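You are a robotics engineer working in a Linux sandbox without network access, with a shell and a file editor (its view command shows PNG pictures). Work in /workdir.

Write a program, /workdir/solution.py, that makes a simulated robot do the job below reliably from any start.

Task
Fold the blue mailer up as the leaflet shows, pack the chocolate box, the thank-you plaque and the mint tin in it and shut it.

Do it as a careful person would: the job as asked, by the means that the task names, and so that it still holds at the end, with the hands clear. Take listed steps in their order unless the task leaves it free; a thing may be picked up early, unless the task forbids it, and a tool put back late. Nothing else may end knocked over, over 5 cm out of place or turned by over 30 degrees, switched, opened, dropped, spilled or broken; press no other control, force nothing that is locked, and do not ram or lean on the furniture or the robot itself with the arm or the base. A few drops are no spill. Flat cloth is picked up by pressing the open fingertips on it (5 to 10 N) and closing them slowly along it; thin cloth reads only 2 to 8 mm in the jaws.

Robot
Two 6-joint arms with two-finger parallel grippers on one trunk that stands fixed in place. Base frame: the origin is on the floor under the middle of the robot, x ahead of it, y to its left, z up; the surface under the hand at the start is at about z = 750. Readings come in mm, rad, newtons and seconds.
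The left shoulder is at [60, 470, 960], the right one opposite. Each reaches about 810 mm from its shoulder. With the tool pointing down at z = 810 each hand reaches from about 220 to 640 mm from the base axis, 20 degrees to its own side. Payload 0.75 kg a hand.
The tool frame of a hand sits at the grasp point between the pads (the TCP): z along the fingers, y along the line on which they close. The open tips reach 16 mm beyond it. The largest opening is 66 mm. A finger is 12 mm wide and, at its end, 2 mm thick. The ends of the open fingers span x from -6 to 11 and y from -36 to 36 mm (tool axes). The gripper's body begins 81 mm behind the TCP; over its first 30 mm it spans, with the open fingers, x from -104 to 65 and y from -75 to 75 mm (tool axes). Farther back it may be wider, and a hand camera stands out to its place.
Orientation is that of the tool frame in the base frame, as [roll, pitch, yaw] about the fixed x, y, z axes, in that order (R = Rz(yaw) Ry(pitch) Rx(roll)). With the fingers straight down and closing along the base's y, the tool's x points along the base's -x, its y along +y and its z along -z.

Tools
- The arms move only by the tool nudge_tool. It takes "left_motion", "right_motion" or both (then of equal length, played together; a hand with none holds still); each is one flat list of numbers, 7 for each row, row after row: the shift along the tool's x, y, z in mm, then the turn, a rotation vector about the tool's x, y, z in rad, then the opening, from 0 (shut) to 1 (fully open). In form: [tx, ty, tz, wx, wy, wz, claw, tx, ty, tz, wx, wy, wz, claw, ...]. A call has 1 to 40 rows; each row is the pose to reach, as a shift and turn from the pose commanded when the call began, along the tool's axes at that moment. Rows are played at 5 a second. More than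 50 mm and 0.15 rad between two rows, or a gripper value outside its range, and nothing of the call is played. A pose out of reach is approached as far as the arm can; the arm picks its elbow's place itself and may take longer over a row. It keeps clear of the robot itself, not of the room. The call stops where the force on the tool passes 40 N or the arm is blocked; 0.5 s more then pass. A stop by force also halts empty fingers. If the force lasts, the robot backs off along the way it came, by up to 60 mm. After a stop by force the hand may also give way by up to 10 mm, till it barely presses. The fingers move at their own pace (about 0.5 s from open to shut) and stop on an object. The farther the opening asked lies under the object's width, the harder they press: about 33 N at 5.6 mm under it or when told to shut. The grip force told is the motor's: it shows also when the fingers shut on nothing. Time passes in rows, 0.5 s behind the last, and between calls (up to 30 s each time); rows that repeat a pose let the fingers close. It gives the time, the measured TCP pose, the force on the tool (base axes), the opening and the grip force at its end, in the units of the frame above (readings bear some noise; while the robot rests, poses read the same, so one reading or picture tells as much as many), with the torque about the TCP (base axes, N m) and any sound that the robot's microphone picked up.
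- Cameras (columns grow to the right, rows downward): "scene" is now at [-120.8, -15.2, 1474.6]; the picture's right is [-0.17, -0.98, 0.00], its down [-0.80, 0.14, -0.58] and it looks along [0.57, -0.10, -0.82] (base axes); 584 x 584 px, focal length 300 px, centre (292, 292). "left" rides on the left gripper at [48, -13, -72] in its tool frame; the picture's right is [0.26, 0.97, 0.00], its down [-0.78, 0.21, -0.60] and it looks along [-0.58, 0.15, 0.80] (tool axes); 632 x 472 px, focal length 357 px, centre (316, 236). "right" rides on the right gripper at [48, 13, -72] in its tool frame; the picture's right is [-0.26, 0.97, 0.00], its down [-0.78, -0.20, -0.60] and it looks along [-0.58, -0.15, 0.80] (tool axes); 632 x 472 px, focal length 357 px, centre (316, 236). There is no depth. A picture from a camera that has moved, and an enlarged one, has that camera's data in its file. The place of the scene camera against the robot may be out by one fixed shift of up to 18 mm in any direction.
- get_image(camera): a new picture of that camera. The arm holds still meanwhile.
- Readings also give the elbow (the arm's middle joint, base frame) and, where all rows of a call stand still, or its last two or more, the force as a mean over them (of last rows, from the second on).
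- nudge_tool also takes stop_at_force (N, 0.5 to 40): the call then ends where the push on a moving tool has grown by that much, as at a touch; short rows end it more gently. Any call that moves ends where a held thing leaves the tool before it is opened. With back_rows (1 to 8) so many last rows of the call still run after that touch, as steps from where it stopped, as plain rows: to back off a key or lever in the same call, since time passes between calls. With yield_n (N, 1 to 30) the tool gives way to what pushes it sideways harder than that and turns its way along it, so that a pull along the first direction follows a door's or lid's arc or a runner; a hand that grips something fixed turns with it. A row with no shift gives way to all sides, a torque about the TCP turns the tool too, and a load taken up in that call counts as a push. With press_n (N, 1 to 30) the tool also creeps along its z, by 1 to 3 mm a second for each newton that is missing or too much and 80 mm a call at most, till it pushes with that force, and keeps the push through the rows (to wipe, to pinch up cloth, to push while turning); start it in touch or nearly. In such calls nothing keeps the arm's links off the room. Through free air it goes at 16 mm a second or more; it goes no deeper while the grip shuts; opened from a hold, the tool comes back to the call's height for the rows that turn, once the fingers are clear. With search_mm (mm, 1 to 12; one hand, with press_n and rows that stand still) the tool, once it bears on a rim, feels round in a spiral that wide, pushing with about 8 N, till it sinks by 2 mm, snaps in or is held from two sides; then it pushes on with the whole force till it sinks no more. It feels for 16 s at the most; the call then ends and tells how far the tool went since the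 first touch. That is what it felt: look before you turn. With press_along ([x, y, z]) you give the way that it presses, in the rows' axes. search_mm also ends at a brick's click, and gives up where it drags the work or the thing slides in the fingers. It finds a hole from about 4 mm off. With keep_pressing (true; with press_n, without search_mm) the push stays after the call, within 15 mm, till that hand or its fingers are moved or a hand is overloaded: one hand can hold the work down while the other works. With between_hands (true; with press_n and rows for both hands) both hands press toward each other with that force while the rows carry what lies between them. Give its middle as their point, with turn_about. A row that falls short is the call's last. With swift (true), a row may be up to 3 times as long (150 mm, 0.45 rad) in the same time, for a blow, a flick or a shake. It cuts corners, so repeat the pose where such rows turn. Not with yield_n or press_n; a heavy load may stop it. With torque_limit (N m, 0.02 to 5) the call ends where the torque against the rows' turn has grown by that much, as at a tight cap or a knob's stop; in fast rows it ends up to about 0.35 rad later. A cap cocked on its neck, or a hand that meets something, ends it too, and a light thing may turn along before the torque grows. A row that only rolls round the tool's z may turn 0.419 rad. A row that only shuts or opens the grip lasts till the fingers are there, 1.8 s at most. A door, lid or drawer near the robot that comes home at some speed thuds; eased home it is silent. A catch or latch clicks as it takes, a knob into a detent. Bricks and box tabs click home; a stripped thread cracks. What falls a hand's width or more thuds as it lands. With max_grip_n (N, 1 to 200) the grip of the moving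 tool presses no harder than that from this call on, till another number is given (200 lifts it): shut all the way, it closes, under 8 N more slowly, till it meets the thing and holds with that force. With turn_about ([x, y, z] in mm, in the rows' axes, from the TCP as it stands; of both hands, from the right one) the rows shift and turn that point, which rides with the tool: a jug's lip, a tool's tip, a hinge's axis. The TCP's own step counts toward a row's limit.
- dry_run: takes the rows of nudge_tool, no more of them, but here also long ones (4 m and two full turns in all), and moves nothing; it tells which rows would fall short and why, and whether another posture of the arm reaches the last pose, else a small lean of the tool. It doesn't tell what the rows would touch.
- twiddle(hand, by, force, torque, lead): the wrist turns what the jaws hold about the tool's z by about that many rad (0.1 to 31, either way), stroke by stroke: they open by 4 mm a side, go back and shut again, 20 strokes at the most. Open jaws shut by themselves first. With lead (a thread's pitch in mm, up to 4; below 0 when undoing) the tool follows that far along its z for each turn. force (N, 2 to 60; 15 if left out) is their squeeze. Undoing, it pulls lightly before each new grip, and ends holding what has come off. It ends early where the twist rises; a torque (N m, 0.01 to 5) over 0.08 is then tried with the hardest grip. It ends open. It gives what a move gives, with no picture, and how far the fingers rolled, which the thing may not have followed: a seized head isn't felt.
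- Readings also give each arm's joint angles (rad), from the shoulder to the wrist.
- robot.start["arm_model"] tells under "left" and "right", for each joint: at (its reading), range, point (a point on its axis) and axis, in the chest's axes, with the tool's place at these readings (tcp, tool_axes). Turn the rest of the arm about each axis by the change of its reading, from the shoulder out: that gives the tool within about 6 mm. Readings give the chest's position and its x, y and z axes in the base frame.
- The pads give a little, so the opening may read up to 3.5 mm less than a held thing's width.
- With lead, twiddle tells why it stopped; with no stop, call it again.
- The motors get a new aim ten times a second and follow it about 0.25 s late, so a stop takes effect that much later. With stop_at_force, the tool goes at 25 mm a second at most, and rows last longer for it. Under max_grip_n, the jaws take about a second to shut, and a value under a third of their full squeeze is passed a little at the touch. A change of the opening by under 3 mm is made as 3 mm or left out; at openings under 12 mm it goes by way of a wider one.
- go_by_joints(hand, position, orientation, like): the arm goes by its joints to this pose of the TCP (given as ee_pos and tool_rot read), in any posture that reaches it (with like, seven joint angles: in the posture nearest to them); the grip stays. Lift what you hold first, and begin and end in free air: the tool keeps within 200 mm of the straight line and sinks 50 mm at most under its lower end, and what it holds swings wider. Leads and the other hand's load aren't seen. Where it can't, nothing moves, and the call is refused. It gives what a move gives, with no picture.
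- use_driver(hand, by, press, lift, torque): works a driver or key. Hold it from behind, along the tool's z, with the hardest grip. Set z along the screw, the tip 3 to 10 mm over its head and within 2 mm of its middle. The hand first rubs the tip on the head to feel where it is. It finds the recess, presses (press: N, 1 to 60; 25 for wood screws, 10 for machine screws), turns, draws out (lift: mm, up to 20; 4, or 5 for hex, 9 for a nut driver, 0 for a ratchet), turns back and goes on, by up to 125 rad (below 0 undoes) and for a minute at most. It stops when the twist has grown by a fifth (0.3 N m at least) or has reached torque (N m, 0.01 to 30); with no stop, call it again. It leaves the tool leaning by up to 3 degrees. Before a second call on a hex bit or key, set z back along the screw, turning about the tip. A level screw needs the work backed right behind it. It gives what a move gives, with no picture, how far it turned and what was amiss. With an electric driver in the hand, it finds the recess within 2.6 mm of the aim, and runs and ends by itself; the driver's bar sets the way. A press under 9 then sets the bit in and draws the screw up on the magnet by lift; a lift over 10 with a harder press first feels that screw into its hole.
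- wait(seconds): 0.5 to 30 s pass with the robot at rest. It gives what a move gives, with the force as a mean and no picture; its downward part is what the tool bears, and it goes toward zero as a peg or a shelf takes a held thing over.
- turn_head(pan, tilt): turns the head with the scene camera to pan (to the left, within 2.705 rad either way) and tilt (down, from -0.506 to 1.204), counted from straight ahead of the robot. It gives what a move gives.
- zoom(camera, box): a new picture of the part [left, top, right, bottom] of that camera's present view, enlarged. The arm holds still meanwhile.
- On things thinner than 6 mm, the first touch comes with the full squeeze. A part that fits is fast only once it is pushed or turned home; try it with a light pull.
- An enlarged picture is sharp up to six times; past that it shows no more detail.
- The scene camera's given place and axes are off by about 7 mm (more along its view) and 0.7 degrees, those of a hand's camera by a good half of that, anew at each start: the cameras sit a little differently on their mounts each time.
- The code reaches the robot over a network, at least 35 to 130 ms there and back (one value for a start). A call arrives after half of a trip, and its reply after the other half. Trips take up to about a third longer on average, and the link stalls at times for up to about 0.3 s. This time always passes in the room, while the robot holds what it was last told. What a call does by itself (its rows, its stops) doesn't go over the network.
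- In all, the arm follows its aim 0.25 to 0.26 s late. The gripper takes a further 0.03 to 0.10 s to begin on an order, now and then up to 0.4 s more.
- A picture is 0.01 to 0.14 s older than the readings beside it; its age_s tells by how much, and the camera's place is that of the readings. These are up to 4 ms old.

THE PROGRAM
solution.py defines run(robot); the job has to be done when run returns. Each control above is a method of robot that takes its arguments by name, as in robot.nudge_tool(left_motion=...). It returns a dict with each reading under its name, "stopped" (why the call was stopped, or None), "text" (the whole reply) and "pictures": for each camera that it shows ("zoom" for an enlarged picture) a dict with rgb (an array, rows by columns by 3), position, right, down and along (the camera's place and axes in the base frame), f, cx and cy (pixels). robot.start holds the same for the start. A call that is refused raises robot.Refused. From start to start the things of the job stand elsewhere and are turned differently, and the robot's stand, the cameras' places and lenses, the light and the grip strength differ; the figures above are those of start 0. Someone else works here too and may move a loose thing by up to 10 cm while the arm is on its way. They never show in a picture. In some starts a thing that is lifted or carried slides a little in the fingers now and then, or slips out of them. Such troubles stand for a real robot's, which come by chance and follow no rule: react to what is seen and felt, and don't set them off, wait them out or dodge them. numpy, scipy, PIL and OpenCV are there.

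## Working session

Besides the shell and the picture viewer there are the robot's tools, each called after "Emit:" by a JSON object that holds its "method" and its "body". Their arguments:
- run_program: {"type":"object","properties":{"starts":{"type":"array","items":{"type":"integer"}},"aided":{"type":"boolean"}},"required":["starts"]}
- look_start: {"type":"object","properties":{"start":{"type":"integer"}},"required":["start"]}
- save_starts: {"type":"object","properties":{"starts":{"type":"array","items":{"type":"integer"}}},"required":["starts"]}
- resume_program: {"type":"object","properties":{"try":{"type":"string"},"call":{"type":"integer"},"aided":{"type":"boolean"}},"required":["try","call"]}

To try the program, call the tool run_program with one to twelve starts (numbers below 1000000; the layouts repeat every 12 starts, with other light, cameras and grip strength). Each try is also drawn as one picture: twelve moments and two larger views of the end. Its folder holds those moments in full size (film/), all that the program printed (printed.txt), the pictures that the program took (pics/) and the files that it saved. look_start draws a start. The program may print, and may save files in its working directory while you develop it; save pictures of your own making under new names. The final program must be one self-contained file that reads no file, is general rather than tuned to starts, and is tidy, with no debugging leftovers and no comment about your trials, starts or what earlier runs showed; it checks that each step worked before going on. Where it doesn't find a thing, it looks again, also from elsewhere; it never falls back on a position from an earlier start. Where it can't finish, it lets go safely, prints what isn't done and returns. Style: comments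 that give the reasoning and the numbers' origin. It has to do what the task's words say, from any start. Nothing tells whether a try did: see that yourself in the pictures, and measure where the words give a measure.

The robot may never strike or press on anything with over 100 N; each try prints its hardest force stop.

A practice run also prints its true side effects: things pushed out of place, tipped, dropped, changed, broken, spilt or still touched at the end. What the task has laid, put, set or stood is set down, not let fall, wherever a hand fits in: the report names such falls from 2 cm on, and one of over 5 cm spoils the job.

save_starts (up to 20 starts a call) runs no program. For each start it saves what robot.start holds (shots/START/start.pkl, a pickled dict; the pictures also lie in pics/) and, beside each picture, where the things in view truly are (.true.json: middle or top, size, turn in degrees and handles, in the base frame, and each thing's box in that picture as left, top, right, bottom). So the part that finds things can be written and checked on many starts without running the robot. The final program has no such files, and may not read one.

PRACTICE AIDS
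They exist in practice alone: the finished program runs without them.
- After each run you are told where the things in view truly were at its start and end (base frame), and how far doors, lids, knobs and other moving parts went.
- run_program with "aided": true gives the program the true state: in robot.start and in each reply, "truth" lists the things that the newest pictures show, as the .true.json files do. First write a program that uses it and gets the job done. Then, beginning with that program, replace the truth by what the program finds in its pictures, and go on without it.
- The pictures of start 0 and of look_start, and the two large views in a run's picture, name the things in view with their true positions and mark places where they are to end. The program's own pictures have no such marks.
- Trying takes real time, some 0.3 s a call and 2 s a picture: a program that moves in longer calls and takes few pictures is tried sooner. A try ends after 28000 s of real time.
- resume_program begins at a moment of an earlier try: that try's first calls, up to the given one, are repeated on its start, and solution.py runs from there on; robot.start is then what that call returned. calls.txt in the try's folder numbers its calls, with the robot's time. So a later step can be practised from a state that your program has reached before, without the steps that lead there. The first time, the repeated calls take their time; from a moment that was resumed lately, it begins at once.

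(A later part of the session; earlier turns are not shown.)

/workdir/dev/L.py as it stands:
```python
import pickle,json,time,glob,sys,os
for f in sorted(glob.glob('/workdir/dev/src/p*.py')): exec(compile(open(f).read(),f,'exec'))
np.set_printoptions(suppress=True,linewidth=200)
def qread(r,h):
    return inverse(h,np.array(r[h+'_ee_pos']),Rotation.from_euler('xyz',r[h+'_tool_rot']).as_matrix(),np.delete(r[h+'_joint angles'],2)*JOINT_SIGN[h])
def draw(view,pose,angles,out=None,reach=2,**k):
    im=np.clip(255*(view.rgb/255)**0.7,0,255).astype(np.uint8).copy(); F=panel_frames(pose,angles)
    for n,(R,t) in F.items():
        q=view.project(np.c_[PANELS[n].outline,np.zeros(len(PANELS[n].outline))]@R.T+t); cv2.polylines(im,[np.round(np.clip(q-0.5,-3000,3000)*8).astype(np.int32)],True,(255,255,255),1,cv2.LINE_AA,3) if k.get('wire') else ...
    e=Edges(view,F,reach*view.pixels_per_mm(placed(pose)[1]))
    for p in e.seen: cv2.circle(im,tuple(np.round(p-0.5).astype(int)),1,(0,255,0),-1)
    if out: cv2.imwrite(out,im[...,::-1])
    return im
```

```bash
cd /workdir; sed -n 271,526p dev/mot1.py
```

```text
        T=np.array([U,s*98.1,76.6])+6.8*d(B)+a*d(P)-1.4*k
        if w is None: w=(100.5-s*T[1])/np.cos(np.radians(t))
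        return (T,RT(t),w/66,n,k*(100/(a+6) if F is None else F))
    kw={'max_grip_n':200}
    D.run(**{h:[at(5,24,9,50,4,1.5),at(12,33,8,38,20,6),at(30,35,8,30,26,9)]}); scene_ang(D,'30',[h])
    D.run(**{h:[at(55,35,8,22,28,8),at(80,35,9,14,28,8),at(95,35,11,8,28,8)]}); scene_ang(D,'95',[h])
    D.run(kw,**{h:[at(92,38,20,5,32,4),at(92,48,28,2,32,3)]}); scene_ang(D,'140',[h])
    D.fing[h]=0
    D.run(kw,**{h:[([U,s*92,47],RT(0),18/66,2,[0,0,-1]),([U,s*94.7,44],RT(0),5/66,3,[0,0,-4])]}); scene_ang(D,'shut',[h]); D.show('',[h])
    D.run(kw,**{h:[([U,s*94.7,38],RT(0),5/66,3,[0,0,-14])]}); D.view([0,s*70,50],120)
def lidgrip(th,psi,c,F=0,n=2,d=25,v=-74,elev=25,off=0):
    T=np.array([56.5,v,1.4])+Ry(-th)@[74.9,0,0]+Ry(-psi)@[d,0,-off]
    return (T,Rx(-elev)@Ry(-psi)@tool('right',90,90,90),c,n,[0,0,-F])
def back_wall(D):
    h='right'; s=-1; kw={'max_grip_n':200}
    RH=tool('left',-35,38,90); HP=[-43,35]
    D.run(left=[here(D,'left',45),([*HP,45],None,0)],right=[([150,s*170,30],None,1),fork(0,92,150,55,up=20)])
    D.run(left=D.jway('left',[*HP,35],RH,0)); D.learn()
    D.run(left=[([*HP,15],RH,0)],right=[fork(0,92,148,55,up=9)]); D.learn()
    D.run(left=[([*HP,3],RH,0,3,[0,0,-18])],right=[fork(0,92,146,55,2,up=1.5),fork(0,92,95,55,6,up=1.5)])
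    def open_at(a,F=None,v=-74):
        T,R,c,n,_=lidgrip(a,min(a,105),1,d=21,v=v,off=1.4); return (T,R,1,2,Ry(-a)@[0,0,2.5 if F is None else F])
    D.run(right=[fork(8,92,93,58,2),fork(16,92,91,65,2),fork(25,92,88,72,2),fork(35,92,84,80,2)]+[fork(a,93,80,82,2) for a in (45,55,65)]+[open_at(a) for a in (80,92,105)]); scene_ang(D,'open')
    D.fing[h]=-1
    T,R,c,n,_=lidgrip(105,105,0,d=23,off=1.4)
    D.run(kw,right=[(T,R,0,5,Ry(-105)@[0,0,2.5])]); D.fing[h]=0; scene_ang(D,'pinched'); D.show('',[h])
    G=lambda th,psi,F,Fh:lidgrip(th,psi,0,d=23)[:4]+([-Fh,0,-F],)
    D.run(kw,right=[G(120,105,3,2),G(135,100,5,1),G(146,97,9,0)]); scene_ang(D,'146')
    D.run(kw,right=[G(156,95,12,0)]); D.call('wait',seconds=8); D.show(); D.view([0,-20,60],220)
    D.run(kw,right=[G(146,95,5,0),G(135,92,2,0),G(120,85,1,0.5),G(105,75,0,0.5),G(88,60,0,0)]); scene_ang(D,'back')
    T,R=D.want(h)
    D.run(kw,right=[(T,R,0.6,3),(T+R@[0,0,-110],R,0.6)]); locate(D)
def front_wall(D,V=60,top=150):
    h='right'
    RH=tool('left',-75,38,-90); HP=[34,84]
    D.run(left=[here(D,'left',50),([-50,120,70],None,0)],right=[([100,-230,130],None,1)])
    D.fing[h]=1; RF=lambda lean,t=12:Rx(lean)@tool(h,0,t,-90)
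    D.run(left=D.jway('left',[-10,110,45],RH,0),right=D.jway(h,[-120,-130,90],RF(8),1))
    D.run(right=[([-138,V,40],RF(8),1)],left=[([*HP,30],RH,0)]); D.learn()
    setdown(D,left=(HP,RH,0,3,19),right=((-138,V),RF(8),1,0.6,1))
    def arc(a,r,Fr=0,Ft=0,n=1,off=0.4):
        lean=np.interp(a,[50,100],[8,28]); c=np.interp(a,[90,130],[1,0.35])
        a=np.radians(a); e=np.array([-np.cos(a),0,np.sin(a)]); t=np.array([np.sin(a),0,np.cos(a)])
        return (np.array([-56.5,V,1.4])+r*e-off*t,RF(lean),c,n,-Fr*e+Ft*t)
    Ft=lambda a,r:0.26*np.radians(min(a,0.45*a+6))/r*1000
    D.run(right=[arc(0,74,5,-1,4)],left=[([*HP,3],RH,0,4,[-3,0,-19])])
    D.run(right=[arc(a,74,5,1+Ft(a,74)) for a in (3,6,9,12,16,20,25,30,35,40,45,50)]); ang(D,'up',h,HANDS)
    D.run(right=[arc(48,90,n=2),arc(10,84,n=3),arc(10,60,n=2)]+[arc(a,60,0,Ft(a,60),2 if a<50 else 1,off=1.4) for a in range(20,131,10)])
    D.run(right=[arc(a,60,0,Ft(a,60),1,1.4) for a in np.linspace(136,top,3)]); D.call('wait',seconds=7); D.show(); scene_ang(D)
    D.run(right=[arc(a,60,0,max(0,(a-88)/13),1,1.4) for a in range(140,59,-10)]+[([-95,V,110],None,1),([-95,-150,110],None,1)],left=[([*HP,3],RH,0,9,[0,0,-16])]); scene_ang(D)
    D.run(left=[here(D,'left',30),([0,110,110],None,0)]); locate(D)
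def aside(D,h,R,c,flip=False):
    s=SIDE[h]; T,_=D.want(h); D.fing[h]=0; T,_=D.want(h)
    way=[([*T[:2],max(T[2],100)],None,D.claw[h])] if abs(T[1])<150 else []
    D.run(**{h:way+[([-20,s*200,130],None,D.claw[h])]})
    D.run(**{h:D.jway(h,[-20,s*200,130],R,c,flip)})
def brace(D,h,v):
    s=SIDE[h]; R=tool(h,-90*s,0,180)
    if np.linalg.norm(rotvec(R.T@D.want(h)[1]))>0.3: aside(D,h,R,56/66)
    else: D.run(**{h:[here(D,h,15)]})
    D.fing[h]=0
    if D.want(h)[0][2]>90: D.run(**{h:[([-25,s*v,100],R,0.3),([-8,s*v,60],R,0.3)]})
    D.run(**{h:[([0,s*v,17],R,56/66)]}); D.learn(h)
    D.run(**{h:[([0,s*v,3],R,56/66,3,[0,0,-18])]})
def unbrace(D,h):
    T,R=D.want(h); D.run(**{h:[(T+[0,0,12],R,0.3,3),([-10,T[1],60],R,0.3),([-25,T[1],100],R,0.3)]})
def ear(D,h,end,z=27,tilt=67,wait=3):
    s=SIDE[h]; R=tool(h,-90*s,tilt); D.fing[h]=-end*s; kw={'max_grip_n':200}
    P=lambda n,v,dz=0:[end*(56.5-n),s*v,z+dz]
    F=lambda n,v:[-end*n,-s*v,0]
    D.run(**{h:[([D.want(h)[0][0],s*180,z+25],R,0),(P(-55,180,15),R,0),(P(-55,165),R,0)]}); D.learn(h,gain=0.8)
    D.run(**{h:[(P(-54,122),R,0),(P(-36,123),R,0,2,F(0.5,0)),(P(-18,129),R,0,2,F(1,-0.3)),(P(0,131),R,0,2,F(1,0)),(P(16,126),R,0.3,2,F(1,0.5)),
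       (P(24,112),R,0.7,2,F(0.5,1.5)),(P(26,95),R,0.85,2,F(0,2)),(P(24,80),R,0.85,2,F(0,2)),(P(18,70),R,0.6,2,F(0,2)),(P(12,68),R,0.4,2,F(0,1))]}); scene_ang(D,'peg',[h])
    D.run(kw,**{h:[(P(4,68),R,0.07,3)]}); D.call('wait',seconds=wait); D.show('pinch',[h]); scene_ang(D,'',[])
    D.run(kw,**{h:[(P(30,70),R,0.8,3),(P(46,80),R,1,2),(P(48,180),R,1)]}); scene_ang(D,'ear',[h])
def unbrace(D,h):
    T,R=D.want(h); D.run(**{h:[(T+[0,0,4],R,D.claw[h],2),(T+[0,0,10],R,D.claw[h],1),(T+[0,0,16],R,0.3,2),([-10,T[1],60],R,0.3),([-25,T[1],100],R,0.3)]})
def side_roll(D,h,U=2):
    s=SIDE[h]; D.fing[h]=-s; RT=lambda t:Ry(-np.interp(t,[0,55],[12,0]))@tool(h,-90*s,t,-90*s); kw={'max_grip_n':200}
    def at(v,z,t,w=None,F=(0,0),n=2):
        if w is None: w=(100-v)/np.cos(np.radians(t))
        return ([U,s*v,z],RT(t),w/66,n,[0,-s*F[0],-F[1]])
    for way in ([at(84,97,56,20,(4.5,0.5)),at(72,96,48,40,(4,1.5))],[at(60,92,38,56,(3,2)),at(50,80,26,58,(2,2.5))],[at(47,66,18,None,(2,2.5)),at(51,49,10,None,(2,2))],
        [at(63,33,4,None,(2,2)),at(78,22,0,None,(1,2))],[at(93,17,0,None,(0,2),3)]):
        D.run(kw,**{h:way}); scene_ang(D,'',[h])
    D.show('',[h]); D.view([0,s*70,50],120)
    T,R=D.want(h); D.fing[h]=0; T,R=D.want(h)
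    D.run(kw,**{h:[(T,R,0.6,4)]}); D.view([0,s*70,50],120)
def side_roll(D,h,U=2):
    s=SIDE[h]; D.fing[h]=-s; RT=lambda t:Ry(-np.interp(t,[0,55],[12,0]))@tool(h,-90*s,t,-90*s); kw={'max_grip_n':200}
    def at(v,z,t,w=0,F=(0,0),n=None):
        if w is None: w=(100-v)/np.cos(np.radians(t))
        return ([U,s*v,z],RT(t),w/66,n,[0,-s*F[0],-F[1]])
    for way in ([at(78,101,72,0,(2,0.5),2),at(60,97,78,0,(2,1.5),3)],[at(58,88,78,0,(3,12),4)],[at(58,80,66,0,(2,15),3),at(58,74.5,58,0,(0,15),3),at(58,74.5,58,0,(0,15),8)],
        [at(57,78,45,0,(0,3),3),at(57,80,20,0,(0,2)),at(57,81,0,0,(0,2))],[at(57,81,0,56,(0,2),4),at(55,68,4,56,(0,2.5),2)],[at(56,50,6,48,(0,2.5),3),at(66,34,4,None,(0,2),3)],
        [at(78,24,0,None,(0,2),3)],[at(93,20,0,None,(0,2),4)]):
        D.run(kw,**{h:way}); scene_ang(D,'',[h]); D.show('',[h])
    D.view([0,s*70,50],120)
    T,R=D.want(h); D.fing[h]=0; T,R=D.want(h)
    D.run(kw,**{h:[(T,R,0.6,4)]}); D.view([0,s*70,50],120)
def side_at(h,U=2):
    s=SIDE[h]; RT=lambda t:Ry(-np.interp(t,[0,55],[12,0]))@tool(h,-90*s,t,-90*s)
    def at(v,z,t,w=0,F=(0,0),n=None):
        if w is None: w=(100-v)/np.cos(np.radians(t))
        return ([U,s*v,z],RT(t),w/66,n,[0,-s*F[0],-F[1]])
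    return at
def side_fork(D,h,look=True):
    s=SIDE[h]; D.fing[h]=-s; at=side_at(h); kw={'max_grip_n':200}
    for way in ([at(165,100,52,53)],[at(100,98,52,53,(1,0),4),at(66,96,50,None,(2,1),3)],[at(52,80,30,None,(2,2.5),4)],[at(50,62,17,None,(1.5,2.5),3)],[at(56,44,8,None,(1.5,2.5),3)],[at(70,29,3,None,(1,2),3)],
        [at(84,22,0,None,(0,2),3)],[at(92,20,0,6,(0,1),3)]):
        D.run(kw,**{h:way}); scene_ang(D,'',[h]); D.show('',[h])
        if D.last['stopped']: return
    D.view([0,s*70,50],120)
    T,R=D.want(h); D.fing[h]=0; T,R=D.want(h)
    D.run(kw,**{h:[(T,R,0.6,4)]}); D.view([0,s*70,50],120)
def side_at(h,U=0):
    s=SIDE[h]; RT=lambda t:Rz(12*s*np.interp(t,[20,60],[0,1]))@Ry(-np.interp(t,[0,55],[12,0]))@tool(h,-90*s,t,-90*s)
    def at(v,z,t,w=0,F=(0,0),n=None):
        if w is None: w=(100-v)/np.cos(np.radians(t))
        return ([U,s*v,z],RT(t),w/66,n,[0,-s*F[0],-F[1]])
    return at
def side_close(D,h):
    s=SIDE[h]; D.fing[h]=-s; at=side_at(h); kw={'max_grip_n':200}
    D.run(**{h:[at(78,101,72,0,(2,0.5),2),at(60,97,78,0,(2,1.5),3),at(58,88,76,0,(3,12),4),at(58,81,68,0,(2,15),3),at(58,78,64,0,(1,15),3)]}); D.call('wait',seconds=5); scene_ang(D,'ironed',[h])
    D.run(**{h:[at(62,90,66,0,(0,1),3),at(110,102,62,0,n=4),at(170,102,55,0,n=3),at(165,100,52,53),at(100,98,52,53,(1,0),4),at(66,96,50,None,(2,1),3),at(52,80,30,None,(2,2.5),4),at(50,62,17,None,(1.5,2.5),3),at(56,44,8,None,(1.5,2.5),3),at(70,29,3,None,(1,2),3)]}); scene_ang(D,'fork',[h])
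    D.run(**{h:[at(84,22,0,None,(0,2),3),at(92,20,0,6,(0,1),3),at(92,20,0,6,(0,1),3)]}); scene_ang(D,'pinched',[h])
    D.fing[h]=0; T,R=D.want(h)
    D.run(**{h:[(T,R,0.5,3),(T+[0,0,85],R,0.5)]}); D.fing[h]=-s; scene_ang(D,'off',[h])
    D.run(**{h:[at(60,105,68,0),at(60,92,68,0),at(60,81,68,0,(0,14),4),at(60,81,68,0,(0,14),4)]}); scene_ang(D,'pressed',[h])
    D.run(**{h:[at(60,100,68,0,n=3),at(170,110,60,0)]}); scene_ang(D,'done',[h])
def side_under(D,h,U=0):
    s=SIDE[h]; D.fing[h]=s; RT=lambda t:tool(h,-90*s,t,-90*s)
    def arc(piv,a,r,t,Fr=0,Ft=0,n=1,off=0.4,c=1):
        a=np.radians(a); e=np.array([0,s*np.cos(a),np.sin(a)]); k=np.array([0,-s*np.sin(a),np.cos(a)])
        return (np.array([U,s*piv,1.4])+r*e-off*k,RT(t),c,n,-Fr*e+Ft*k)
    D.bias[h]*=0
    D.run(**{h:D.jway(h,[U,s*260,60],RT(20),1)+[([U,s*260,14],RT(20),1,3)]}); D.show('hover',[h]); D.learn(h,gain=0.8)
    D.run(**{h:[([U,s*260,0],RT(20),1,3,[0,0,-3])]}); D.show('down',[h])
    D.run(**{h:[arc(176.7,0,74.8,20,6,-3,4)]}); D.show('poke',[h])
    D.run(**{h:[arc(176.7,a,74.8,20,5,1.2) for a in (3,6,9,12,16,20,25,30,35,40,45,50)]}); ang(D,'up',h,[h])
    side_raise(D,h,U)
HINGE=np.array([60.4,0,76.2])
def seat(D,h):
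    at=side_at(h); D.fing[h]=-SIDE[h]
    D.run(**{h:[at(60,105,68,0),at(60,92,68,0),at(60,81,68,0,(0,14),4),at(60,81,68,0,(0,14),4)]}); scene_ang(D,'pressed',[h])
    D.run(**{h:[at(60,100,68,0,n=3),at(170,110,60,0)]})
def tuck_bend(D,h,lam=46,top=112):
    s=SIDE[h]; D.fing[h]=0; D.bias[h]*=0
    def P(th,v,c,n=None): return (HINGE+Ry(-lam)@[107.1,s*v,0]+Ry(-lam-th)@[34,0,0],Ry(-lam-th)@tool(h,-90*s,90,-90*s),c,n)
    D.run(**{h:D.jway(h,*P(0,200,1)[:3],flip=True)}); D.run(**{h:[P(0,110,1)]}); D.learn(h)
    D.run(**{h:[P(0,66,1),P(0,66,0,5)]}); scene_ang(D,'pinched',[h]); D.show('',[h])
    D.run(**{h:[P(t,66,0,3) for t in np.linspace(16,top,7)]}); scene_ang(D,'bent',[h]); D.show('',[h]); D.call('wait',seconds=3)
    D.run(**{h:[P(t,66,0,3) for t in (95,80,64)]+[P(64,66,0.5,3),P(64,190,0.5)]}); scene_ang(D,'off',[h])
def wing(D,h,lam=46,wait=1.5):
    s=SIDE[h]; D.fing[h]=-s; R=Ry(-lam)@tool(h,-90*s,90,-90*s); D.bias[h]*=0
    P=lambda n,v,c,k=None,F=(0,0):(HINGE+Ry(-lam)@[60,s*v,n],R,c,k,Ry(-lam)@[0,-s*F[1],F[0]])
    D.run(**{h:D.jway(h,*P(-30,195,0)[:3],flip=True)}); D.run(**{h:[P(-30,170,0)]}); D.learn(h)
    D.run(**{h:[P(-26,125,0),P(0,127,0,3,(2,0)),P(18,122,0.3,2,(2,1)),P(30,108,0.7,2,(1,2)),P(34,90,0.85,2,(0,2.5))]}); scene_ang(D,'90',[h])
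    D.run(**{h:[P(30,74,0.8,2,(0,2.5)),P(22,62,0.6,2,(0,2)),P(14,58,0.4,2,(0,1))]}); scene_ang(D,'peg',[h])
    D.run(**{h:[P(4,58,0.07,3)]}); D.call('wait',seconds=wait); scene_ang(D,'pinch',[h]); D.show('',[h])
    D.run(**{h:[P(30,58,0.8,3),P(50,70,1,2),P(56,90,1,2)]}); scene_ang(D,'open',[h])
    D.run(**{h:[P(56,190,1)]}); scene_ang(D,'off',[h])
def pack(D,h,name,width,floor):
    s=SIDE[h]; D.fing[h]=0; D.bias[h]*=0; D.pic('scene')
    t=[t for t in D.truth if t['name']==name][0]; X=D.Rb.T@(np.array(t['centre'])-D.c); yaw=t['yaw']-np.degrees(np.arctan2(D.Rb[1,0],D.Rb[0,0]))
    yaw=(yaw+90*s+90)%180-90-90*s
    R=tool(h,yaw,0,180); RP=tool(h,-90*s,0,180); xy=X[:2]
    D.run(**{h:D.jway(h,[*xy,90],R,1)+[([*xy,28],R,1)]}); D.learn(h,gain=0.8)
    D.run(**{h:[([*xy,4],R,1,3)]}); D.show('down',[h])
    D.run({'max_grip_n':25},**{h:[([*xy,4],R,0,6)]}); D.show('grip',[h]); z0=D.at(h)[0][2]
    D.run(**{h:[([*xy,30],R,0,3),([-25,s*190,30],RP,0),([-25,s*180,100],RP,0),([-25,s*20,100],RP,0),([2,0,96],RP,0),([2,0,floor+z0+14],RP,0)]}); D.show('over',[h]); D.learn(h,gain=0.8)
    D.run(**{h:[([2,0,floor+z0],RP,0,3,[0,0,-2])]}); D.show('set',[h])
    c=(width+7)/66
    D.run({'max_grip_n':200},**{h:[([2,0,floor+z0+1],RP,c,3),([2,0,100],RP,c),([-25,s*20,105],RP,0.5),([-25,s*200,110],RP,0.5)]}); scene_ang(D,'',[])
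    print([(t['name'],(D.Rb.T@(np.array(t['centre'])-D.c)).round(0),t['yaw'],t.get('tilt')) for t in D.truth if t['name']==name])
def shut(D,h='right',o='left',d=33,V=-15):
    s=SIDE[h]; so=SIDE[o]; D.fing[o]=0; D.bias[o]*=0; D.bias[h]*=0
    RH=tool(o,-90*so,68,-90*so); R=tool(h,-90*s,50); D.fing[h]=s
    def P(e,th,w,n=3,out=0,F=0):
        e,a=np.radians([e,th-e]); K=np.array([59-107*np.cos(e),V,76+107*np.sin(e)]); nn=np.array([-np.sin(a),0,np.cos(a)])
        return (K+d*np.array([-np.cos(a),0,-np.sin(a)])+(1.4+out)*nn,R,w/66,n,-F*nn)
    D.run(**{o:D.jway(o,[-15,so*150,110],RH,0)+[([-15,so*91,96],RH,0)]}); D.learn(o,gain=0.8)
    D.run(**{o:[([-15,so*91,80.5],RH,0,4,[0,0,-15])]}); D.show('hold',[o])
    T=P(130,60,60,out=35)[0]
    D.run(**{h:D.jway(h,[T[0],s*170,T[2]],R,60/66)+[P(130,60,60,None,35)]}); D.learn(h); scene_ang(D,'behind',[h])
    for way in ([P(128,62,60,F=1),P(114,66,60,F=2),P(100,68,60,F=2)],[P(88,70,60,F=2),P(75,72,60,F=2)],[P(65,76,60,F=2),P(58,84,60,F=2.5)],[P(52,98,56,F=3.5),P(47,112,48,F=4.5)],[P(40,114,54,F=4.5),P(32,113,63,F=4.5)]):
        D.run(**{h:way}); scene_ang(D,'',[h]); D.show('',[h])
    D.view([0,0,70],150)
    D.fing[h]=-s; A=lambda z,F,n=3:([4,V,z],R,1,n,[0,0,-F])
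    D.run(**{h:[A(99,3)]}); scene_ang(D,'',[h])
    D.run(**{o:[here(D,o,12),([-15,so*180,110],None,0)]})
    D.run(**{h:[A(88,4),A(77.5,8),A(77.5,8)]}); scene_ang(D,'down',[h]); D.call('wait',seconds=8)
    D.run(**{h:[A(90,0),A(130,0),([0,s*200,140],R,1)]}); scene_ang(D,'off',[]); D.call('wait',seconds=8); D.view([0,0,70],150)
def shut(D,h='right',o='left',d=36,V=30):
    s=SIDE[h]; so=SIDE[o]; D.fing[o]=0; D.bias[o]*=0; D.bias[h]*=0
    RH=tool(o,-90*so,68,-90*so); R=tool(h,-90*s,50); D.fing[h]=-s
    def P(e,th,w,n=3,out=0,F=0):
        e,a=np.radians([e,th-e]); K=np.array([57.5-107*np.cos(e),V,76.3+107*np.sin(e)]); nn=np.array([-np.sin(a),0,np.cos(a)])
        return (K+d*np.array([-np.cos(a),0,-np.sin(a)])+(1.4+out)*nn+[0,0,3.8],R,w/66,n,-F*nn)
    D.run(**{o:D.jway(o,[-38,so*150,110],RH,0)+[([-38,so*91,96],RH,0)]}); D.learn(o,gain=0.8)
    D.run(**{o:[([-38,so*91,80.5],RH,0,4,[0,0,-14])]}); D.show('hold',[o])
    T=P(130,60,60,out=35)[0]
    D.run(**{h:D.jway(h,[T[0],s*170,T[2]],R,60/66)+[P(130,60,60,None,35)]}); D.learn(h); scene_ang(D,'behind',[h])
    for way in ([P(128,62,60,F=1),P(114,66,60,F=2),P(100,68,60,F=2)],[P(88,70,60,F=2),P(75,72,60,F=2)],[P(65,76,60,F=2),P(58,84,60,F=2.5)],[P(52,98,60,F=3)],[P(47,112,56,F=3.5)],[P(40,114,58,F=3.5)],[P(32,113,63,F=3.5)]):
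        D.run(**{h:way}); scene_ang(D,'',[h]); D.show('',[h])
    D.view([0,0,70],150)
def shut(D,h='right',o='left',d=36,V=-12):
    s=SIDE[h]; so=SIDE[o]; D.fing[o]=0; D.bias[o]*=0; D.bias[h]*=0
    RH=tool(o,-90*so,68,-90*so); RT=lambda e:tool(h,-s*np.interp(e,[70,120],[90,60]),50); R=RT(0); D.fing[h]=-s
    def P(e,th,w,n=3,out=0,F=0):
        R=RT(e); e,a=np.radians([e,th-e]); K=np.array([57.5-107*np.cos(e),V,76.3+107*np.sin(e)]); nn=np.array([-np.sin(a),0,np.cos(a)])
        return (K+d*np.array([-np.cos(a),0,-np.sin(a)])+(1.4+out)*nn+[0,0,3.8],R,w/66,n,-F*nn)
    D.run(**{o:D.jway(o,[-38,so*150,110],RH,0)+[([-38,so*91,96],RH,0)]}); D.learn(o,gain=0.8)
    D.run(**{o:[([-38,so*91,80.5],RH,0,4,[0,0,-14])]}); D.show('hold',[o])
    T=P(130,60,0,out=35)[0]
    D.run(**{h:D.jway(h,[T[0],s*170,T[2]],RT(130),0)+[P(130,60,0,None,35)]}); D.learn(h); scene_ang(D,'behind',[h])
    for way in ([P(128,62,0,F=1),P(114,66,0,F=2),P(100,68,20,F=2)],[P(88,70,40,F=2),P(75,72,60,F=2)],[P(65,76,60,F=2),P(58,84,60,F=2.5)],[P(52,98,60,F=3)],[P(47,112,56,F=3.5)],[P(40,114,58,F=3.5)],[P(32,113,63,F=3.5)]):
        D.run(**{h:way}); scene_ang(D,'',[h]); D.show('',[h])
    D.view([0,0,70],150)
def shut(D,h='right',d=36,V=-5):
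    s=SIDE[h]; D.bias[h]*=0
    RT=lambda e:tool(h,-s*np.interp(e,[70,120],[90,60]),50); R=RT(0); D.fing[h]=-s
    def P(e,th,w,n=3,out=0,F=0):
        R=RT(e); e,a=np.radians([e,th-e]); K=np.array([57.5-107*np.cos(e),V,76.3+107*np.sin(e)]); nn=np.array([-np.sin(a),0,np.cos(a)])
        return (K+d*np.array([-np.cos(a),0,-np.sin(a)])+(1.4+out)*nn+[0,0,3.8],R,w/66,n,-F*nn)
    T=P(130,60,0,out=35)[0]
    D.run(**{h:D.jway(h,[T[0],s*170,T[2]],RT(130),0)+[P(130,60,0,None,35)]}); D.learn(h); scene_ang(D,'behind',[h])
    for way in ([P(128,62,0,F=1),P(114,66,0,F=2),P(100,68,20,F=2)],[P(88,70,40,F=2),P(75,72,60,F=2)],[P(65,76,60,F=2),P(58,84,60,F=2.5)],[P(52,98,60,F=3)],[P(47,110,58,F=3.5)],[P(40,111,60,F=3.5)],[P(32,109,66,F=3.5)]):
        D.run(**{h:way}); scene_ang(D,'',[h])
    D.fing[h]=s; A=lambda u,z,F,c=1,n=3:([u,V,z+3.8],R,c,n,[0,0,-F])
    D.run(**{h:[A(18,96,3),A(8,89,3)]}); scene_ang(D,'',[h])
    D.run(**{h:[A(4,83,4),A(2,77.7,5)]}); scene_ang(D,'down',[h]); D.show('',[h])
    D.run(**{h:[A(2,110,0)]}); scene_ang(D,'off',[h]); D.call('wait',seconds=3); scene_ang(D,'off',[h])
    D.run(**{h:[A(-30,110,0,0),A(-30,90,0,0),A(-30,77.7,7,0,4)]}); scene_ang(D,'press',[h]); D.show('',[h]); D.call('wait',seconds=10)
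    D.run(**{h:[A(-30,90,0,0),A(-30,130,0,0),([0,s*200,140],R,0)]}); scene_ang(D,'off',[]); D.call('wait',seconds=30); D.view([0,0,70],150); scene_ang(D,'off',[])
def shut(D,h='right',o='left',d=36,V=50):
    s=SIDE[h]; so=-s; D.bias[h]*=0; D.bias[o]*=0; D.fing[o]=0
    RT=lambda e:tool(h,-s*np.interp(e,[70,120],[90,50]),50); R=RT(0); D.fing[h]=-s
    def P(e,th,w,n=3,out=0,F=0):
        R=RT(e); e,a=np.radians([e,th-e]); K=np.array([57.5-107*np.cos(e),so*V,76.3+107*np.sin(e)]); nn=np.array([-np.sin(a),0,np.cos(a)])
        return (K+d*np.array([-np.cos(a),0,-np.sin(a)])+(1.4+out)*nn+[0,0,3.8],R,w/66,n,-F*nn)
    RB=tool(o,-114*so,67); B=lambda u,v,F=0,n=None,z=30:([u,so*v,z],RB,0,n,[-F,0,0])
    T=P(130,60,0,out=35)[0]
    D.run(**{o:D.jway(o,*B(80,170,z=60)[:3],flip=True)})
    D.run(**{h:D.jway(h,[T[0],s*170,T[2]],RT(130),0)+[P(130,60,0,None,35)]}); D.learn(h); scene_ang(D,'behind',[h])
    D.run(**{h:[P(128,62,0,F=1),P(114,66,0,F=2),P(100,68,20,F=2),P(88,70,40,F=2),P(78,72,60,F=2)]}); scene_ang(D,'',[h])
    D.run(**{o:[B(80,130),B(72,30)]}); D.learn(o,gain=0.8); D.run(**{o:[B(60,30,0,3)]}); scene_ang(D,'backstop',[o]); D.show('',[o])
    for way,F in (([P(65,76,60,F=2),P(58,84,60,F=2.5)],1.5),([P(52,98,60,F=3)],2.5),([P(47,112,56,F=3.5)],3),([P(40,114,58,F=3.5)],3),([P(32,113,63,F=3.5)],2)):
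        D.run(**{h:way,o:[B(60,30,F,3)]}); scene_ang(D,'')
    D.fing[h]=s; A=lambda u,z,F,c=1,n=3:([u,so*V,z+3.8],R,c,n,[0,0,-F])
    D.run(**{h:[A(18,96,3),A(8,89,3)],o:[B(60,30,0,3)]}); scene_ang(D,'',[h])
    D.run(**{h:[A(4,83,4),A(2,77.7,5)]}); scene_ang(D,'down',[h]); D.show('',[h])
    D.run(**{h:[A(2,110,0)],o:[B(75,35),B(85,170),B(85,190,z=90)]}); scene_ang(D,'off',[h]); D.call('wait',seconds=3); scene_ang(D,'off',[h])
    V=0
    D.run(**{h:[A(-30,110,0,0),A(-30,90,0,0),A(-30,77.7,7,0,4)]}); scene_ang(D,'press',[h]); D.show('',[h]); D.call('wait',seconds=10)
    D.run(**{h:[A(-30,90,0,0),A(-30,130,0,0),([0,s*200,140],R,0)]}); scene_ang(D,'off',[]); D.call('wait',seconds=30); D.view([0,0,70],150); scene_ang(D,'off',[])
```

```bash
cd /workdir; cat dev/mk.py; echo ------; cat dev/dry.py; echo -----; cat dev/base0.py | head -120; echo ----; cat /tmp/t6.py; ls runs | tail -5; ls runs/$(ls runs | tail -1)
```

```text
import sys,pickle,glob
exp=sys.argv[1]; state=None
if len(sys.argv)>2:
    d=glob.glob(f'/workdir/runs/{int(sys.argv[2]):03d}_*')[0]; log=pickle.load(open(d+'/log.pkl','rb')); n=int(sys.argv[3])
    e=[e for e in log if e['n']==n][-1]; state=e['state']; print(d,n,e['kind'])
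open('/workdir/solution.py','w').write(open('/workdir/dev/kin.py').read()+open('/workdir/dev/mot1.py').read()+f'STATE={state!r}\n'+open(exp).read())
------
"""offline reach check of solution.py with a perfect robot: python3 dev/dry.py run call"""
import sys,pickle,glob,io,contextlib,numpy as np,os
src=open('/workdir/solution.py').read(); G={}; exec(src,G)
d=glob.glob(f'/workdir/runs/{int(sys.argv[1]):03d}_*')[0]; log=pickle.load(open(d+'/log.pkl','rb')); n=int(sys.argv[2])
e=[e for e in log if e['n']==n][-1]; pic=[x for x in log if x['kind']=='pic' and x['n']<=n and x['cam']=='scene' and x['truth']]
pic=pic[-1] if pic else [x for x in log if x['kind']=='pic'][0]
Rot=G['Rot']
class Fake:
    def __init__(s):
        s.r=dict(e['r'],text='',stopped=None,truth=pic['truth']); s.start=dict(s.r); s.cmd=pickle.loads(e['state'])['cmd']; s.calls=0; s.rows=0
    def set(s,h,P,R,near=None):
        s.cmd[h]=(P,R); q=G['ik'](h,P,R,G['joints'](s.r,h) if near is None else near)
        if q is None: print('FAKE out of reach',h,P); return
        s.r[h+'_ee_pos']=P; s.r[h+'_tool_rot']=Rot.from_matrix(R).as_euler('xyz'); s.r[h+'_joint angles']=np.insert(q*(np.array([-1,1,1,-1,1,-1]) if h=='left' else 1),2,0)
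    def nudge_tool(s,**k):
        s.calls+=1
        for h in G['HANDS']:
            if h+'_motion' in k:
                P0,R0=s.cmd[h]; rows=np.reshape(k[h+'_motion'],(-1,7))
                for r in rows: s.set(h,P0+R0@r[:3],R0@G['rotmat'](r[3:6]))
        s.rows+=len(rows); return dict(s.r)
    def go_by_joints(s,hand,position,orientation,like):
        s.set(hand,np.array(position),G['rpy'](orientation),np.delete(like,2)*(np.array([-1,1,1,-1,1,-1]) if hand=='left' else 1)); return dict(s.r)
    def wait(s,**k): return dict(s.r)
    def get_image(s,camera): return dict(s.r,pictures={camera:pic['pic']})
    def zoom(s,**k): return dict(s.r,pictures={'zoom':pic['pic']})
os.chdir('/tmp'); out=io.StringIO(); f=Fake()
with contextlib.redirect_stdout(out): G['run'](f)
print([l for l in out.getvalue().split('\n') if 'ERROR' in l or 'FAKE' in l] or 'dry ok',f.calls,'calls',f.rows,'rows')
-----
import numpy as np, pickle, json
from scipy.spatial.transform import Rotation as Rot
from PIL import Image

def rpy(r): return Rot.from_euler('xyz', r).as_matrix()
DOWN = np.array([[-1.,0,0],[0,1,0],[0,0,-1]])
def Rz(a): return Rot.from_euler('z', a, degrees=True).as_matrix()
def Ry(a): return Rot.from_euler('y', a, degrees=True).as_matrix()
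def Rx(a): return Rot.from_euler('x', a, degrees=True).as_matrix()

class Arms:
    def __init__(s, robot):
        s.r = robot; s.last = robot.start
        s.cmd = {h: (np.array(robot.start[h+'_ee_pos']), rpy(robot.start[h+'_tool_rot'])) for h in ('left','right')}
        s.claw = {h: robot.start[h+'_width']/66 for h in ('left','right')}
    def go(s, step=40, astep=0.13, hold=0, kw={}, **tg):
        n = 1
        for h,(p,R,c) in tg.items():
            p0,R0 = s.cmd[h]
            n = max(n, int(np.ceil(np.linalg.norm(np.array(p)-p0)/step)), int(np.ceil(Rot.from_matrix(R0.T@R).magnitude()/astep)))
        args = {}
        for h,(p,R,c) in tg.items():
            p0,R0 = s.cmd[h]
            d = R0.T@(np.array(p)-p0); w = Rot.from_matrix(R0.T@R).as_rotvec()
            rows = []
            for i in range(1,n+1+hold):
                f=min(1,i/n)
                rows += list(d*f)+list(w*f)+[c]
            args[h+'_motion'] = [float(x) for x in rows]
            s.cmd[h] = (np.array(p,float),R); s.claw[h]=c
        s.last = s.r.nudge_tool(**args, **kw)
        for h in tg:
            p,R = s.cmd[h]
            print(h,'cmd',p.round(1),'err',(np.array(s.last[h+'_ee_pos'])-p).round(1),'rot',np.degrees(Rot.from_matrix(rpy(s.last[h+'_tool_rot'])@R.T).as_rotvec()).round(1),'F',s.last[h+'_contact_force'], s.last['stopped'])
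        return s.last
----
exec(open('/workdir/dev/L.py').read())
C=Calibration(); C.values=pickle.load(open('/workdir/dev/cal2.pkl','rb'))[0]
NM=lambda n:n[12:].replace('lid wing','wing')
A={}; ims=[]; rng=np.random.default_rng(0)
for r in (17,41,42,43,48,49,50,51,52,55,58):
    for e in pickle.load(open(f'/workdir/runs/{r:03d}_start2/log.pkl','rb')):
        if e['kind']!='pic': continue
        now={NM(t['name']):t['now'] for t in e['truth'] or [] if 'now' in t}; A.update(now)
        for t in e['truth'] or []:
            if t['name']=='blue mailer': tp=np.array([*t['centre'][:2],t['yaw']+90.])
        if e['cam']!='scene' or e['pic']['f']<400: continue
        v=View(e['pic']); v.eye,v.axes=C.camera('scene',v)
        for h in HANDS: off,sh,_=C.arm(h); v.cover([(c+sh,k) for c,k in arm_balls(h,qread(e['r'],h)+off,e['r'][h+'_width'])])
        free=[n for n in A if abs(A[n])>5 and 'top' not in n and 'inner' not in n]; t0=time.time()
        g={n:a+(rng.uniform(-4,4) if n in free else 0) for n,a in A.items()}
        p=search_mailer(v,tp+[50,-60,15],g); p0=p-tp; p,g,ed=fit_mailer(v,p,g,free); sh=lambda n:''.join(w[0] for w in n.split())
        print(r,e['n'],p0.round(),(p-tp).round(1),ed.support(),round(time.time()-t0,1),' '.join(f"{sh(n)}{g[n]-A[n]:+.0f}({ed.support([n])[0]}/{ed.support([n])[1]})" for n in free))
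        t0=time.time(); print('    scan',' '.join(f"{sh(n)}{A[n]:.0f}:{scan_angle(v,p,g,n,-60 if n=='lid' else 0,125,free)-A[n]:+.0f}" for n in free),round(time.time()-t0,1))
        ims.append(draw(v,p,g))
ims=ims[:8]+[ims[0]*0]*(8-len(ims)); cv2.imwrite('/tmp/m.png',cv2.resize(np.vstack([np.hstack(ims[:4]),np.hstack(ims[4:])])[...,::-1],None,fx=.65,fy=.65,interpolation=cv2.INTER_AREA))
054_start2
055_start2
056_start2
057_start2
058_start2
calls.txt
film
film.png
log.pkl
pics
printed.txt
solution.py
```

```bash
cd /workdir; for r in 009 017 041 042 048 049 050 051 052; do echo "=== $r"; awk '/^STATE=/{f=1;next} f' runs/${r}_start2/solution.py | cut -c1-260 | head -34; done
```

```text
=== 009
def main(D):
    RL=tool('left',-70,12); RR=tool('right',50,12)
    for z in (2,0):
        D.run(left=[([0,130,z],RL,0,2)],right=[([0,-130,z],RR,0,2)]); D.show(z)
    fs=np.linspace(0,1,17)[1:]
    for k in range(4):
        L=[];R=[]
        for f in fs[k*4:k*4+4]:
            c=D.Rb.T@np.array([44,65,0.])*f; M=Rz(-15.8*f)
            L.append((c+M@[0,130,0],M@RL,0,1)); R.append((c+M@[0,-130,0],M@RR,0,1))
        D.run(left=L,right=R); D.show('drag')
    D.box([390,0],0); D.show('dragged')
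    D.run(left=[([0,130,40],RL,0)],right=[([0,-130,40],RR,0)]); D.show()
    D.view(half=300)
=== 017
def main(D):
    locate(D)
    R={h:tool(h,-50*SIDE[h],12) for h in HANDS}
    D.run(**{h:[([0,130*SIDE[h],40],R[h],0)] for h in HANDS})
    setdown(D,**{h:((0,130*SIDE[h]),R[h],0,3,4) for h in HANDS})
    goal=lambda h:D.Rb.T@(np.array([385,-20+130*SIDE[h],753])-D.c)
    D.run(**{h:[(goal(h),D.Rb.T@R[h],0,5,[0,0,-4]),(goal(h),None,0,4,[0,0,0]),(goal(h)+[0,0,40],None,0,3)] for h in HANDS})
    locate(D)
    h='right'; s=-1; D.tip[h]=pad(h)
    RH=tool('left',-45,25); RW=tool(h,90,20,90); U=188; H=87.2; E=152
    D.run(left=D.jway('left',[175,60,45],RH,0),right=D.jway(h,[U,s*(E+8),45],RW,1)); D.learn()
    setdown(D,left=((175,60),RH,0,3,10),right=((U,s*(E+7)),RW,1,0,1)); D.show(); D.qs()
    def arc(a,r,Fr=0,Ft=0,n=1):
        a=np.radians(a); e=np.array([0,s*np.cos(a),np.sin(a)]); t=np.array([0,-s*np.sin(a),np.cos(a)])
        return (np.array([U,s*H,1.0])+r*e,RW,1,n,-Fr*e+Ft*t)
    D.run(right=[arc(-0.9,E-H,6,-1,4)]); D.show('poke',[h])
    D.run(right=[arc(a,E-H,6,1) for a in (4,8,12,16,20,25,30,35)]); D.call('wait',seconds=3); ang(D,'up',h,[h])
    D.run(right=[arc(33,E-H+14,n=2)]); ang(D,'free',h,[h])
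    D.view([150,-60,20],200)
=== 041
def main(D):
    D.fing={'left':0,'right':-1}; D.bias={h:np.zeros(6) for h in HANDS}; locate(D)
    back_wall(D)
=== 042
def main(D):
    front_wall(D)
    for h,o in (('left','right'),('right','left')):
        s=SIDE[h]
        aside(D,h,tool(h,-90*s,67),0,True); brace(D,o,10); D.show('brace',[o]); scene_ang(D)
        for end in (-1,1): ear(D,h,end)
        if h=='left': unbrace(D,o)
    locate(D); D.view([0,0,50],220)
=== 048
def main(D):
    h,o='left','right'; s=1
    T,R=D.want(h); D.fing[h]=0
    D.run(right=[([-20,-200,130],None,0)])
    unbrace(D,h); locate(D)
    aside(D,h,tool(h,-90*s,20,-90*s),1); brace(D,o,52); scene_ang(D)
    side_under(D,h); side_close(D,h); unbrace(D,o); aside(D,o,tool(o,0,0),1); locate(D); D.view([0,0,50],200)
=== 049
def main(D):
    h,o='left','right'; s=1
    side_under(D,h); side_close(D,h); unbrace(D,o); aside(D,o,tool(o,0,0),1); locate(D); D.view([0,0,50],200)
=== 050
def main(D):
    h,o='left','right'; s=1; at=side_at(h); kw={'max_grip_n':6}
    def go(way,kw={}):
        D.run(kw,**{h:way}); scene_ang(D,'',[]); D.show('',[h]); print(D.last[h+'_finger_force'])
    go([at(69,16,0,32,(0,1),3)])
    D.fing[h]=s
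    P=lambda z,w,n,F=0:at(100,z,0,w,(0,F),n)
    go([P(22,18,4,-2)])
    go([P(26,0,5,-2),P(26,0,3,-2)],kw)
    go([P(18,0,5,3),P(18,0,5,3)],kw)
    go([P(24,0,5,-2),P(16,0,5,3),P(16,0,5,3)],kw)
    D.fing[h]=0; T,R=D.want(h)
    go([(T,R,0.5,3),(T+[0,0,85],R,0.5)],{'max_grip_n':200})
=== 051
def main(D):
    h,o='left','right'
    seat(D,h); tuck_bend(D,h); wing(D,h)
    unbrace(D,o); aside(D,o,tool(o,90,67),0,True); brace(D,h,52); wing(D,o); unbrace(D,h); aside(D,h,tool(h,0,0),1); locate(D); D.view([30,0,80],200)
=== 052
def main(D):
    pack(D,'left','chocolate box',50,2.8); pack(D,'right','thank-you plaque',52,19.8); pack(D,'right','mint tin',45,35.8)
    locate(D); D.view([0,0,50],150); shut(D)
```

```bash
cd /workdir; for r in 041 042 048 049 050 051 052; do echo "=== $r"; cut -c1-150 runs/${r}_start2/printed.txt | grep -v "tip \[" | head -28; done | head -150
```

```text
=== 041
31 box [389.1 -23.6] 2.3 rwing=19
37 open bw=110 fw=1 lid=1 rwing=15 ([390.0, -22.0, 751.0], 4.0, 0) [-42.7  36.3   3. ] [ 28.5 -75.6  90.5]
39 pinched bw=106 lid=0 rwing=0 ([390.0, -22.0, 751.0], 4.0, 0) [-42.4  36.4   2.9] [ 31.7 -76.5  98.6]
41 146 bw=144 lbe=-19 lid=-42 rbe=-19 rwing=2 ([390.0, -22.0, 751.0], 4.0, 0) [-42.2  36.4   2.8] [ -6.  -78.   70.8]
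44 view bw=161 lbe=-77 lid=-63 rbe=-77 rwing=4 ([390.0, -22.0, 751.0], 4.0, 0)
46 back bw=92 lbe=-43 lid=-32 rbe=-43 rwing=13 ([390.0, -22.0, 751.0], 4.0, 0) [-42.3  36.    2.9] [ 72.  -75.7  98.6]
48 box [390.4 -22.7] 4.5 bw=90 fw=1 lbe=-43 rbe=-43 rwing=10
=== 042
56 up bw=89 fw=65 lbe=-43 lid=-32 ([390.0, -21.0, 751.0], 5.0, 0) [33.5 85.4  2.8] [-85.4  52.4  55.6]
60  fw=154 lfe=-55 rbe=-43 rfe=-55 rwing=10 ([391.0, -21.0, 751.0], 5.0, 0) [33.9 84.9  2.8] [ 5.8 55.6 35. ]
62  bw=88 fw=91 lfe=-29 rfe=-29 ([392.0, -22.0, 751.0], 5.0, 0) [34.7 84.   3.2] [ -96.3 -147.3  112.4]
64 box [390.7 -20.1] 5.6 bw=88 lbe=-43 lfe=-29 lid=-32 rfe=-29
67 hop left 1.2 [ 0.1  0.2  0.4  1.1  0.7 -1. ]
74  bw=84 fw=90 ([391.0, -20.0, 751.0], 6.0, 0) [-23.3 201.9 126.4] [  1.2 -14.3   2.9]
77 peg fw=78 lfe=149 ([391.0, -20.0, 751.0], 6.0, 0) [-42.9  68.8  25.6]
80  fw=89 lfe=172 ([391.0, -20.0, 751.0], 6.0, 0)
82 ear fw=87 lfe=99 ([391.0, -20.0, 751.0], 6.0, 0) [-10.  179.5  25.4]
85 peg bw=82 lbe=152 ([391.0, -20.0, 751.0], 6.0, 0) [41.5 66.3 25.7]
88  bw=87 lbe=172 lid=-38 ([391.0, -20.0, 751.0], 6.0, 0)
90 ear bw=85 lbe=99 lid=-37 ([391.0, -20.0, 751.0], 6.0, 0) [  7.6 181.1  25.1]
STOPPED stopped in row 2 (right hand): the force on the tool passed its limit at 40 N (the readings are from after the stop); the commanded pose is no
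ERROR RuntimeError('stopped') [('run', 191), ('main', 398), ('unbrace', 381), ('run', 139)]
=== 048
180 box [393.  -18.2] 7.0 bw=87 fw=88 lbe=99 lfe=99 lid=-37 rfe=90 rwing=10 row=90 rwt=94
188  bw=87 fw=88 lid=-43 rbe=90 rfe=90 riw=85 rwing=10 row=90 rwt=94 ([393.0, -18.0, 751.0], 7.0, 0) [-19.9 198.6 136.1] [  1.  -55.3   2.7]
193 up lfe=99 ([393.0, -19.0, 751.0], 7.0, 0) [ -6.4 215.1  60.5]
197 raised lbe=99 ([393.0, -18.0, 751.0], 7.0, 0) [ -2.7  92.5 102.3]
200 ironed fw=90 lfe=90 riw=86 ([394.0, -18.0, 751.0], 7.0, 0) [-7.9 62.1 67.3]
202 fork lfe=93 ([394.0, -18.0, 751.0], 7.0, 0) [ 0.8 68.1 30.4]
204 pinched lbe=90 lfe=90 ([394.0, -18.0, 751.0], 7.0, 0) [ 2.9 92.7 19.7]
206 off  ([394.0, -18.0, 751.0], 7.0, 0) [  2.6  79.  107.2]
208 pressed  ([394.0, -18.0, 751.0], 7.0, 0) [-4.2 65.2 67.5]
210 done  ([394.0, -18.0, 751.0], 7.0, 0) [  0.6 169.  114.1]
214 box [393.  -18.7] 7.0 lbe=90 lfe=89 rfe=90 riw=86 rwing=10 row=90 rwt=94
215 view lfe=89 lid=-37 ([393.0, -19.0, 751.0], 7.0, 0)
=== 049
193 up bw=87 fw=88 lbe=99 lfe=99 liw=42 lwt=12 rwing=10 row=90 rwt=94 ([393.0, -19.0, 751.0], 7.0, 0) [  0.  222.3  61.6]
197 raised liw=23 low=88 lwt=5 lid=-42 ([395.0, -19.0, 751.0], 6.0, 0) [ -2.1  93.8 100.8]
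200 ironed lbe=93 lfe=96 liw=14 low=85 lwt=91 lid=-41 ([395.0, -19.0, 751.0], 6.0, 0) [-5.8 59.7 74.4]
201 STOPPED stopped in row 31 (left hand): the held thing left the tool; the commanded pose is now the
203 fork lbe=92 lfe=93 liw=57 low=90 lwt=99 ([395.0, -19.0, 751.0], 6.0, 0) [ 5.  68.5 32.2]
205 pinched lbe=89 lfe=89 liw=73 low=89 lwt=92 ([396.0, -19.0, 751.0], 6.0, 0) [ 6.1 84.5 31.3]
207 off liw=39 low=54 lwt=59 ([396.0, -19.0, 751.0], 6.0, 0) [  3.1  77.8 104.4]
209 pressed lbe=101 lfe=102 liw=56 low=45 lwt=64 lid=-40 ([396.0, -19.0, 751.0], 6.0, 0) [-2.1 58.3 80.8]
211 done lbe=94 lfe=99 liw=32 low=39 lwt=47 ([396.0, -19.0, 751.0], 6.0, 0) [ -1.7 168.5 111.8]
215 box [395.8 -19. ] 6.2 fw=88 lbe=94 lfe=99 liw=32 low=39 lwt=47 riw=85 rwing=10 row=90 rwt=94
216 view rfe=90 riw=85 ([396.0, -19.0, 751.0], 6.0, 0)
=== 050
205  bw=87 fw=88 lbe=92 lfe=93 liw=60 low=90 lwt=99 lid=-41 riw=85 rwing=10 ([395.0, -19.0, 751.0], 6.0, 0)
0.6
206 STOPPED stopped in row 4 (left hand): the held thing left the tool; the commanded pose is now the 
208  lbe=90 lfe=90 liw=99 low=89 lwt=74 lid=-40 ([395.0, -19.0, 751.0], 6.0, 0)
6.4
210  liw=106 low=90 lwt=70 ([394.0, -18.0, 751.0], 7.0, 0)
5.6
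212  liw=107 lid=-39 ([394.0, -18.0, 751.0], 7.0, 0)
5.7
213 ['heard: click, click']
214  fw=89 liw=100 lwt=80 ([394.0, -18.0, 751.0], 7.0, 0)
6.2
216  liw=98 lwt=81 ([394.0, -18.0, 751.0], 7.0, 0)
0.0
=== 051
218 pressed bw=87 fw=89 lfe=90 liw=91 low=90 lwt=90 lid=-39 riw=85 rwing=10 ([394.0, -18.0, 751.0], 7.0, 0) [-4.3 60.8 77.4]
221 hop left 1.2 [-0.1  0.2 -0.3  0.   0.7  0.2]
225 pinched bw=88 liw=90 lwt=89 lid=-42 ([394.0, -18.0, 751.0], 7.0, 0) [156.7  64.8 174.5]
227 bent bw=87 lwing=-8 lid=-38 tf=109 ([394.0, -18.0, 751.0], 7.0, 0) [105.7  64.7 169.6]
230 off lwing=-2 lid=-39 tf=62 ([394.0, -18.0, 751.0], 7.0, 0) [123.4 190.4 184.6]
234 90 bw=88 lwing=95 lid=-40 tf=61 ([394.0, -18.0, 751.0], 7.0, 0) [ 72.8  87.2 141.1]
236 peg lwing=156 lid=-45 ([394.0, -18.0, 751.0], 7.0, 0) [ 88.1  55.9 126.8]
239 pinch lwing=172 lid=-44 ([394.0, -18.0, 751.0], 7.0, 0) [ 96.   54.6 120. ]
241 open lwing=98 lid=-43 ([394.0, -18.0, 751.0], 7.0, 0) [ 61.5  89.9 156.2]
243 off lwing=97 ([394.0, -18.0, 751.0], 7.0, 0) [ 62.8 190.4 158.7]
247 hop right 1.2 [ 0.1  0.3  0.4 -1.4  0.7  1.5]
251 hop left 1.2 [-0.1  0.2  0.4 -0.7 -0.1  1.1]
259 90 lid=-46 riw=86 rwing=96 rwt=94 ([391.0, -18.0, 751.0], 8.0, 0) [ 73.  -83.8 141.1]
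261 peg lid=-47 rwing=152 tf=60 ([391.0, -18.0, 751.0], 8.0, 0) [ 88.1 -53.4 126. ]
264 pinch lid=-44 rwing=172 ([391.0, -18.0, 751.0], 8.0, 0) [ 96.9 -53.  117.9]
266 open lid=-45 rwing=96 row=90 ([391.0, -18.0, 751.0], 8.0, 0) [ 61.2 -90.  154.5]
268 off liw=91 lwing=90 ([391.0, -18.0, 751.0], 8.0, 0) [  62.8 -190.8  156.5]
272 box [393.  -16.2] 7.0 fw=89 lfe=90 liw=91 lwing=89 low=90 lwt=89 lid=-36 riw=86 rwing=96 rwt=94 tf=60
273 view lwing=89 lid=-36 rfe=90 ([393.0, -16.0, 751.0], 7.0, 0)
=== 052
281  lfe=90 liw=91 lwing=89 low=90 lwt=89 lid=-36 rfe=90 riw=86 rwing=96 row=90 rwt=94 ([395.0, -16.0, 751.0], 7.0, 0)
[('chocolate box', array([ 4.,  1., 11.]), -83.0, 0)]
284 hop right 1.2 [-0.1  0.4  0.2  2.2 -0.1 -2. ]
291  fw=89 ([395.0, -16.0, 751.0], 7.0, 0)
[('thank-you plaque', array([ 3., -1., 28.]), -83.0, 0)]
299   ([395.0, -16.0, 751.0], 7.0, 0)
[('mint tin', array([ 2.,  1., 44.]), -82.0, 0)]
300 box [395.  -16.3] 7.0 fw=89 lfe=90 liw=91 lwing=89 low=90 lwt=89 rfe=90 riw=86 rwing=96 row=90 rwt=94
301 view  ([395.0, -16.0, 751.0], 7.0, 0)
305 behind bw=89 lfe=91 liw=86 lwt=93 tf=60 ([395.0, -17.0, 751.0], 7.0, 0) [152.  -14.7 193. ]
307  bw=90 lid=0 tf=70 ([395.0, -17.0, 751.0], 7.0, 0) [ 47.8 -14.7 195.8]
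309  lid=24 ([396.0, -17.0, 751.0], 7.0, 0) [ -3.6 -16.7 181.6]
311  lid=48 tf=72 ([396.0, -17.0, 751.0], 7.0, 0) [-32.6 -15.4 150.7]
313  lfe=90 liw=87 lid=67 tf=74 ([405.0, -15.0, 751.0], 10.0, 0) [-29.5 -15.8 125.3]
315  lwt=92 lid=80 tf=63 ([410.0, -13.0, 751.0], 12.0, 0) [-34.5 -16.7 101.7]
316 view bw=86 tf=62 ([410.0, -13.0, 751.0], 12.0, 0)
318  fw=91 liw=89 lwing=95 lwt=90 lid=86 tf=61 ([466.0, 34.0, 751.0], 46.0, 0) [-16.   -9.2  90.6]
321 down bw=90 liw=101 lwing=97 lwt=78 lid=47 tf=62 ([432.0, 127.0, 770.0], 54.0, 10) [ -3.2 -28.8  53.5]
324 off  ([432.0, 128.0, 770.0], 54.0, 10)
326 view liw=102 ([431.0, 129.0, 771.0], 54.0, 10)
```

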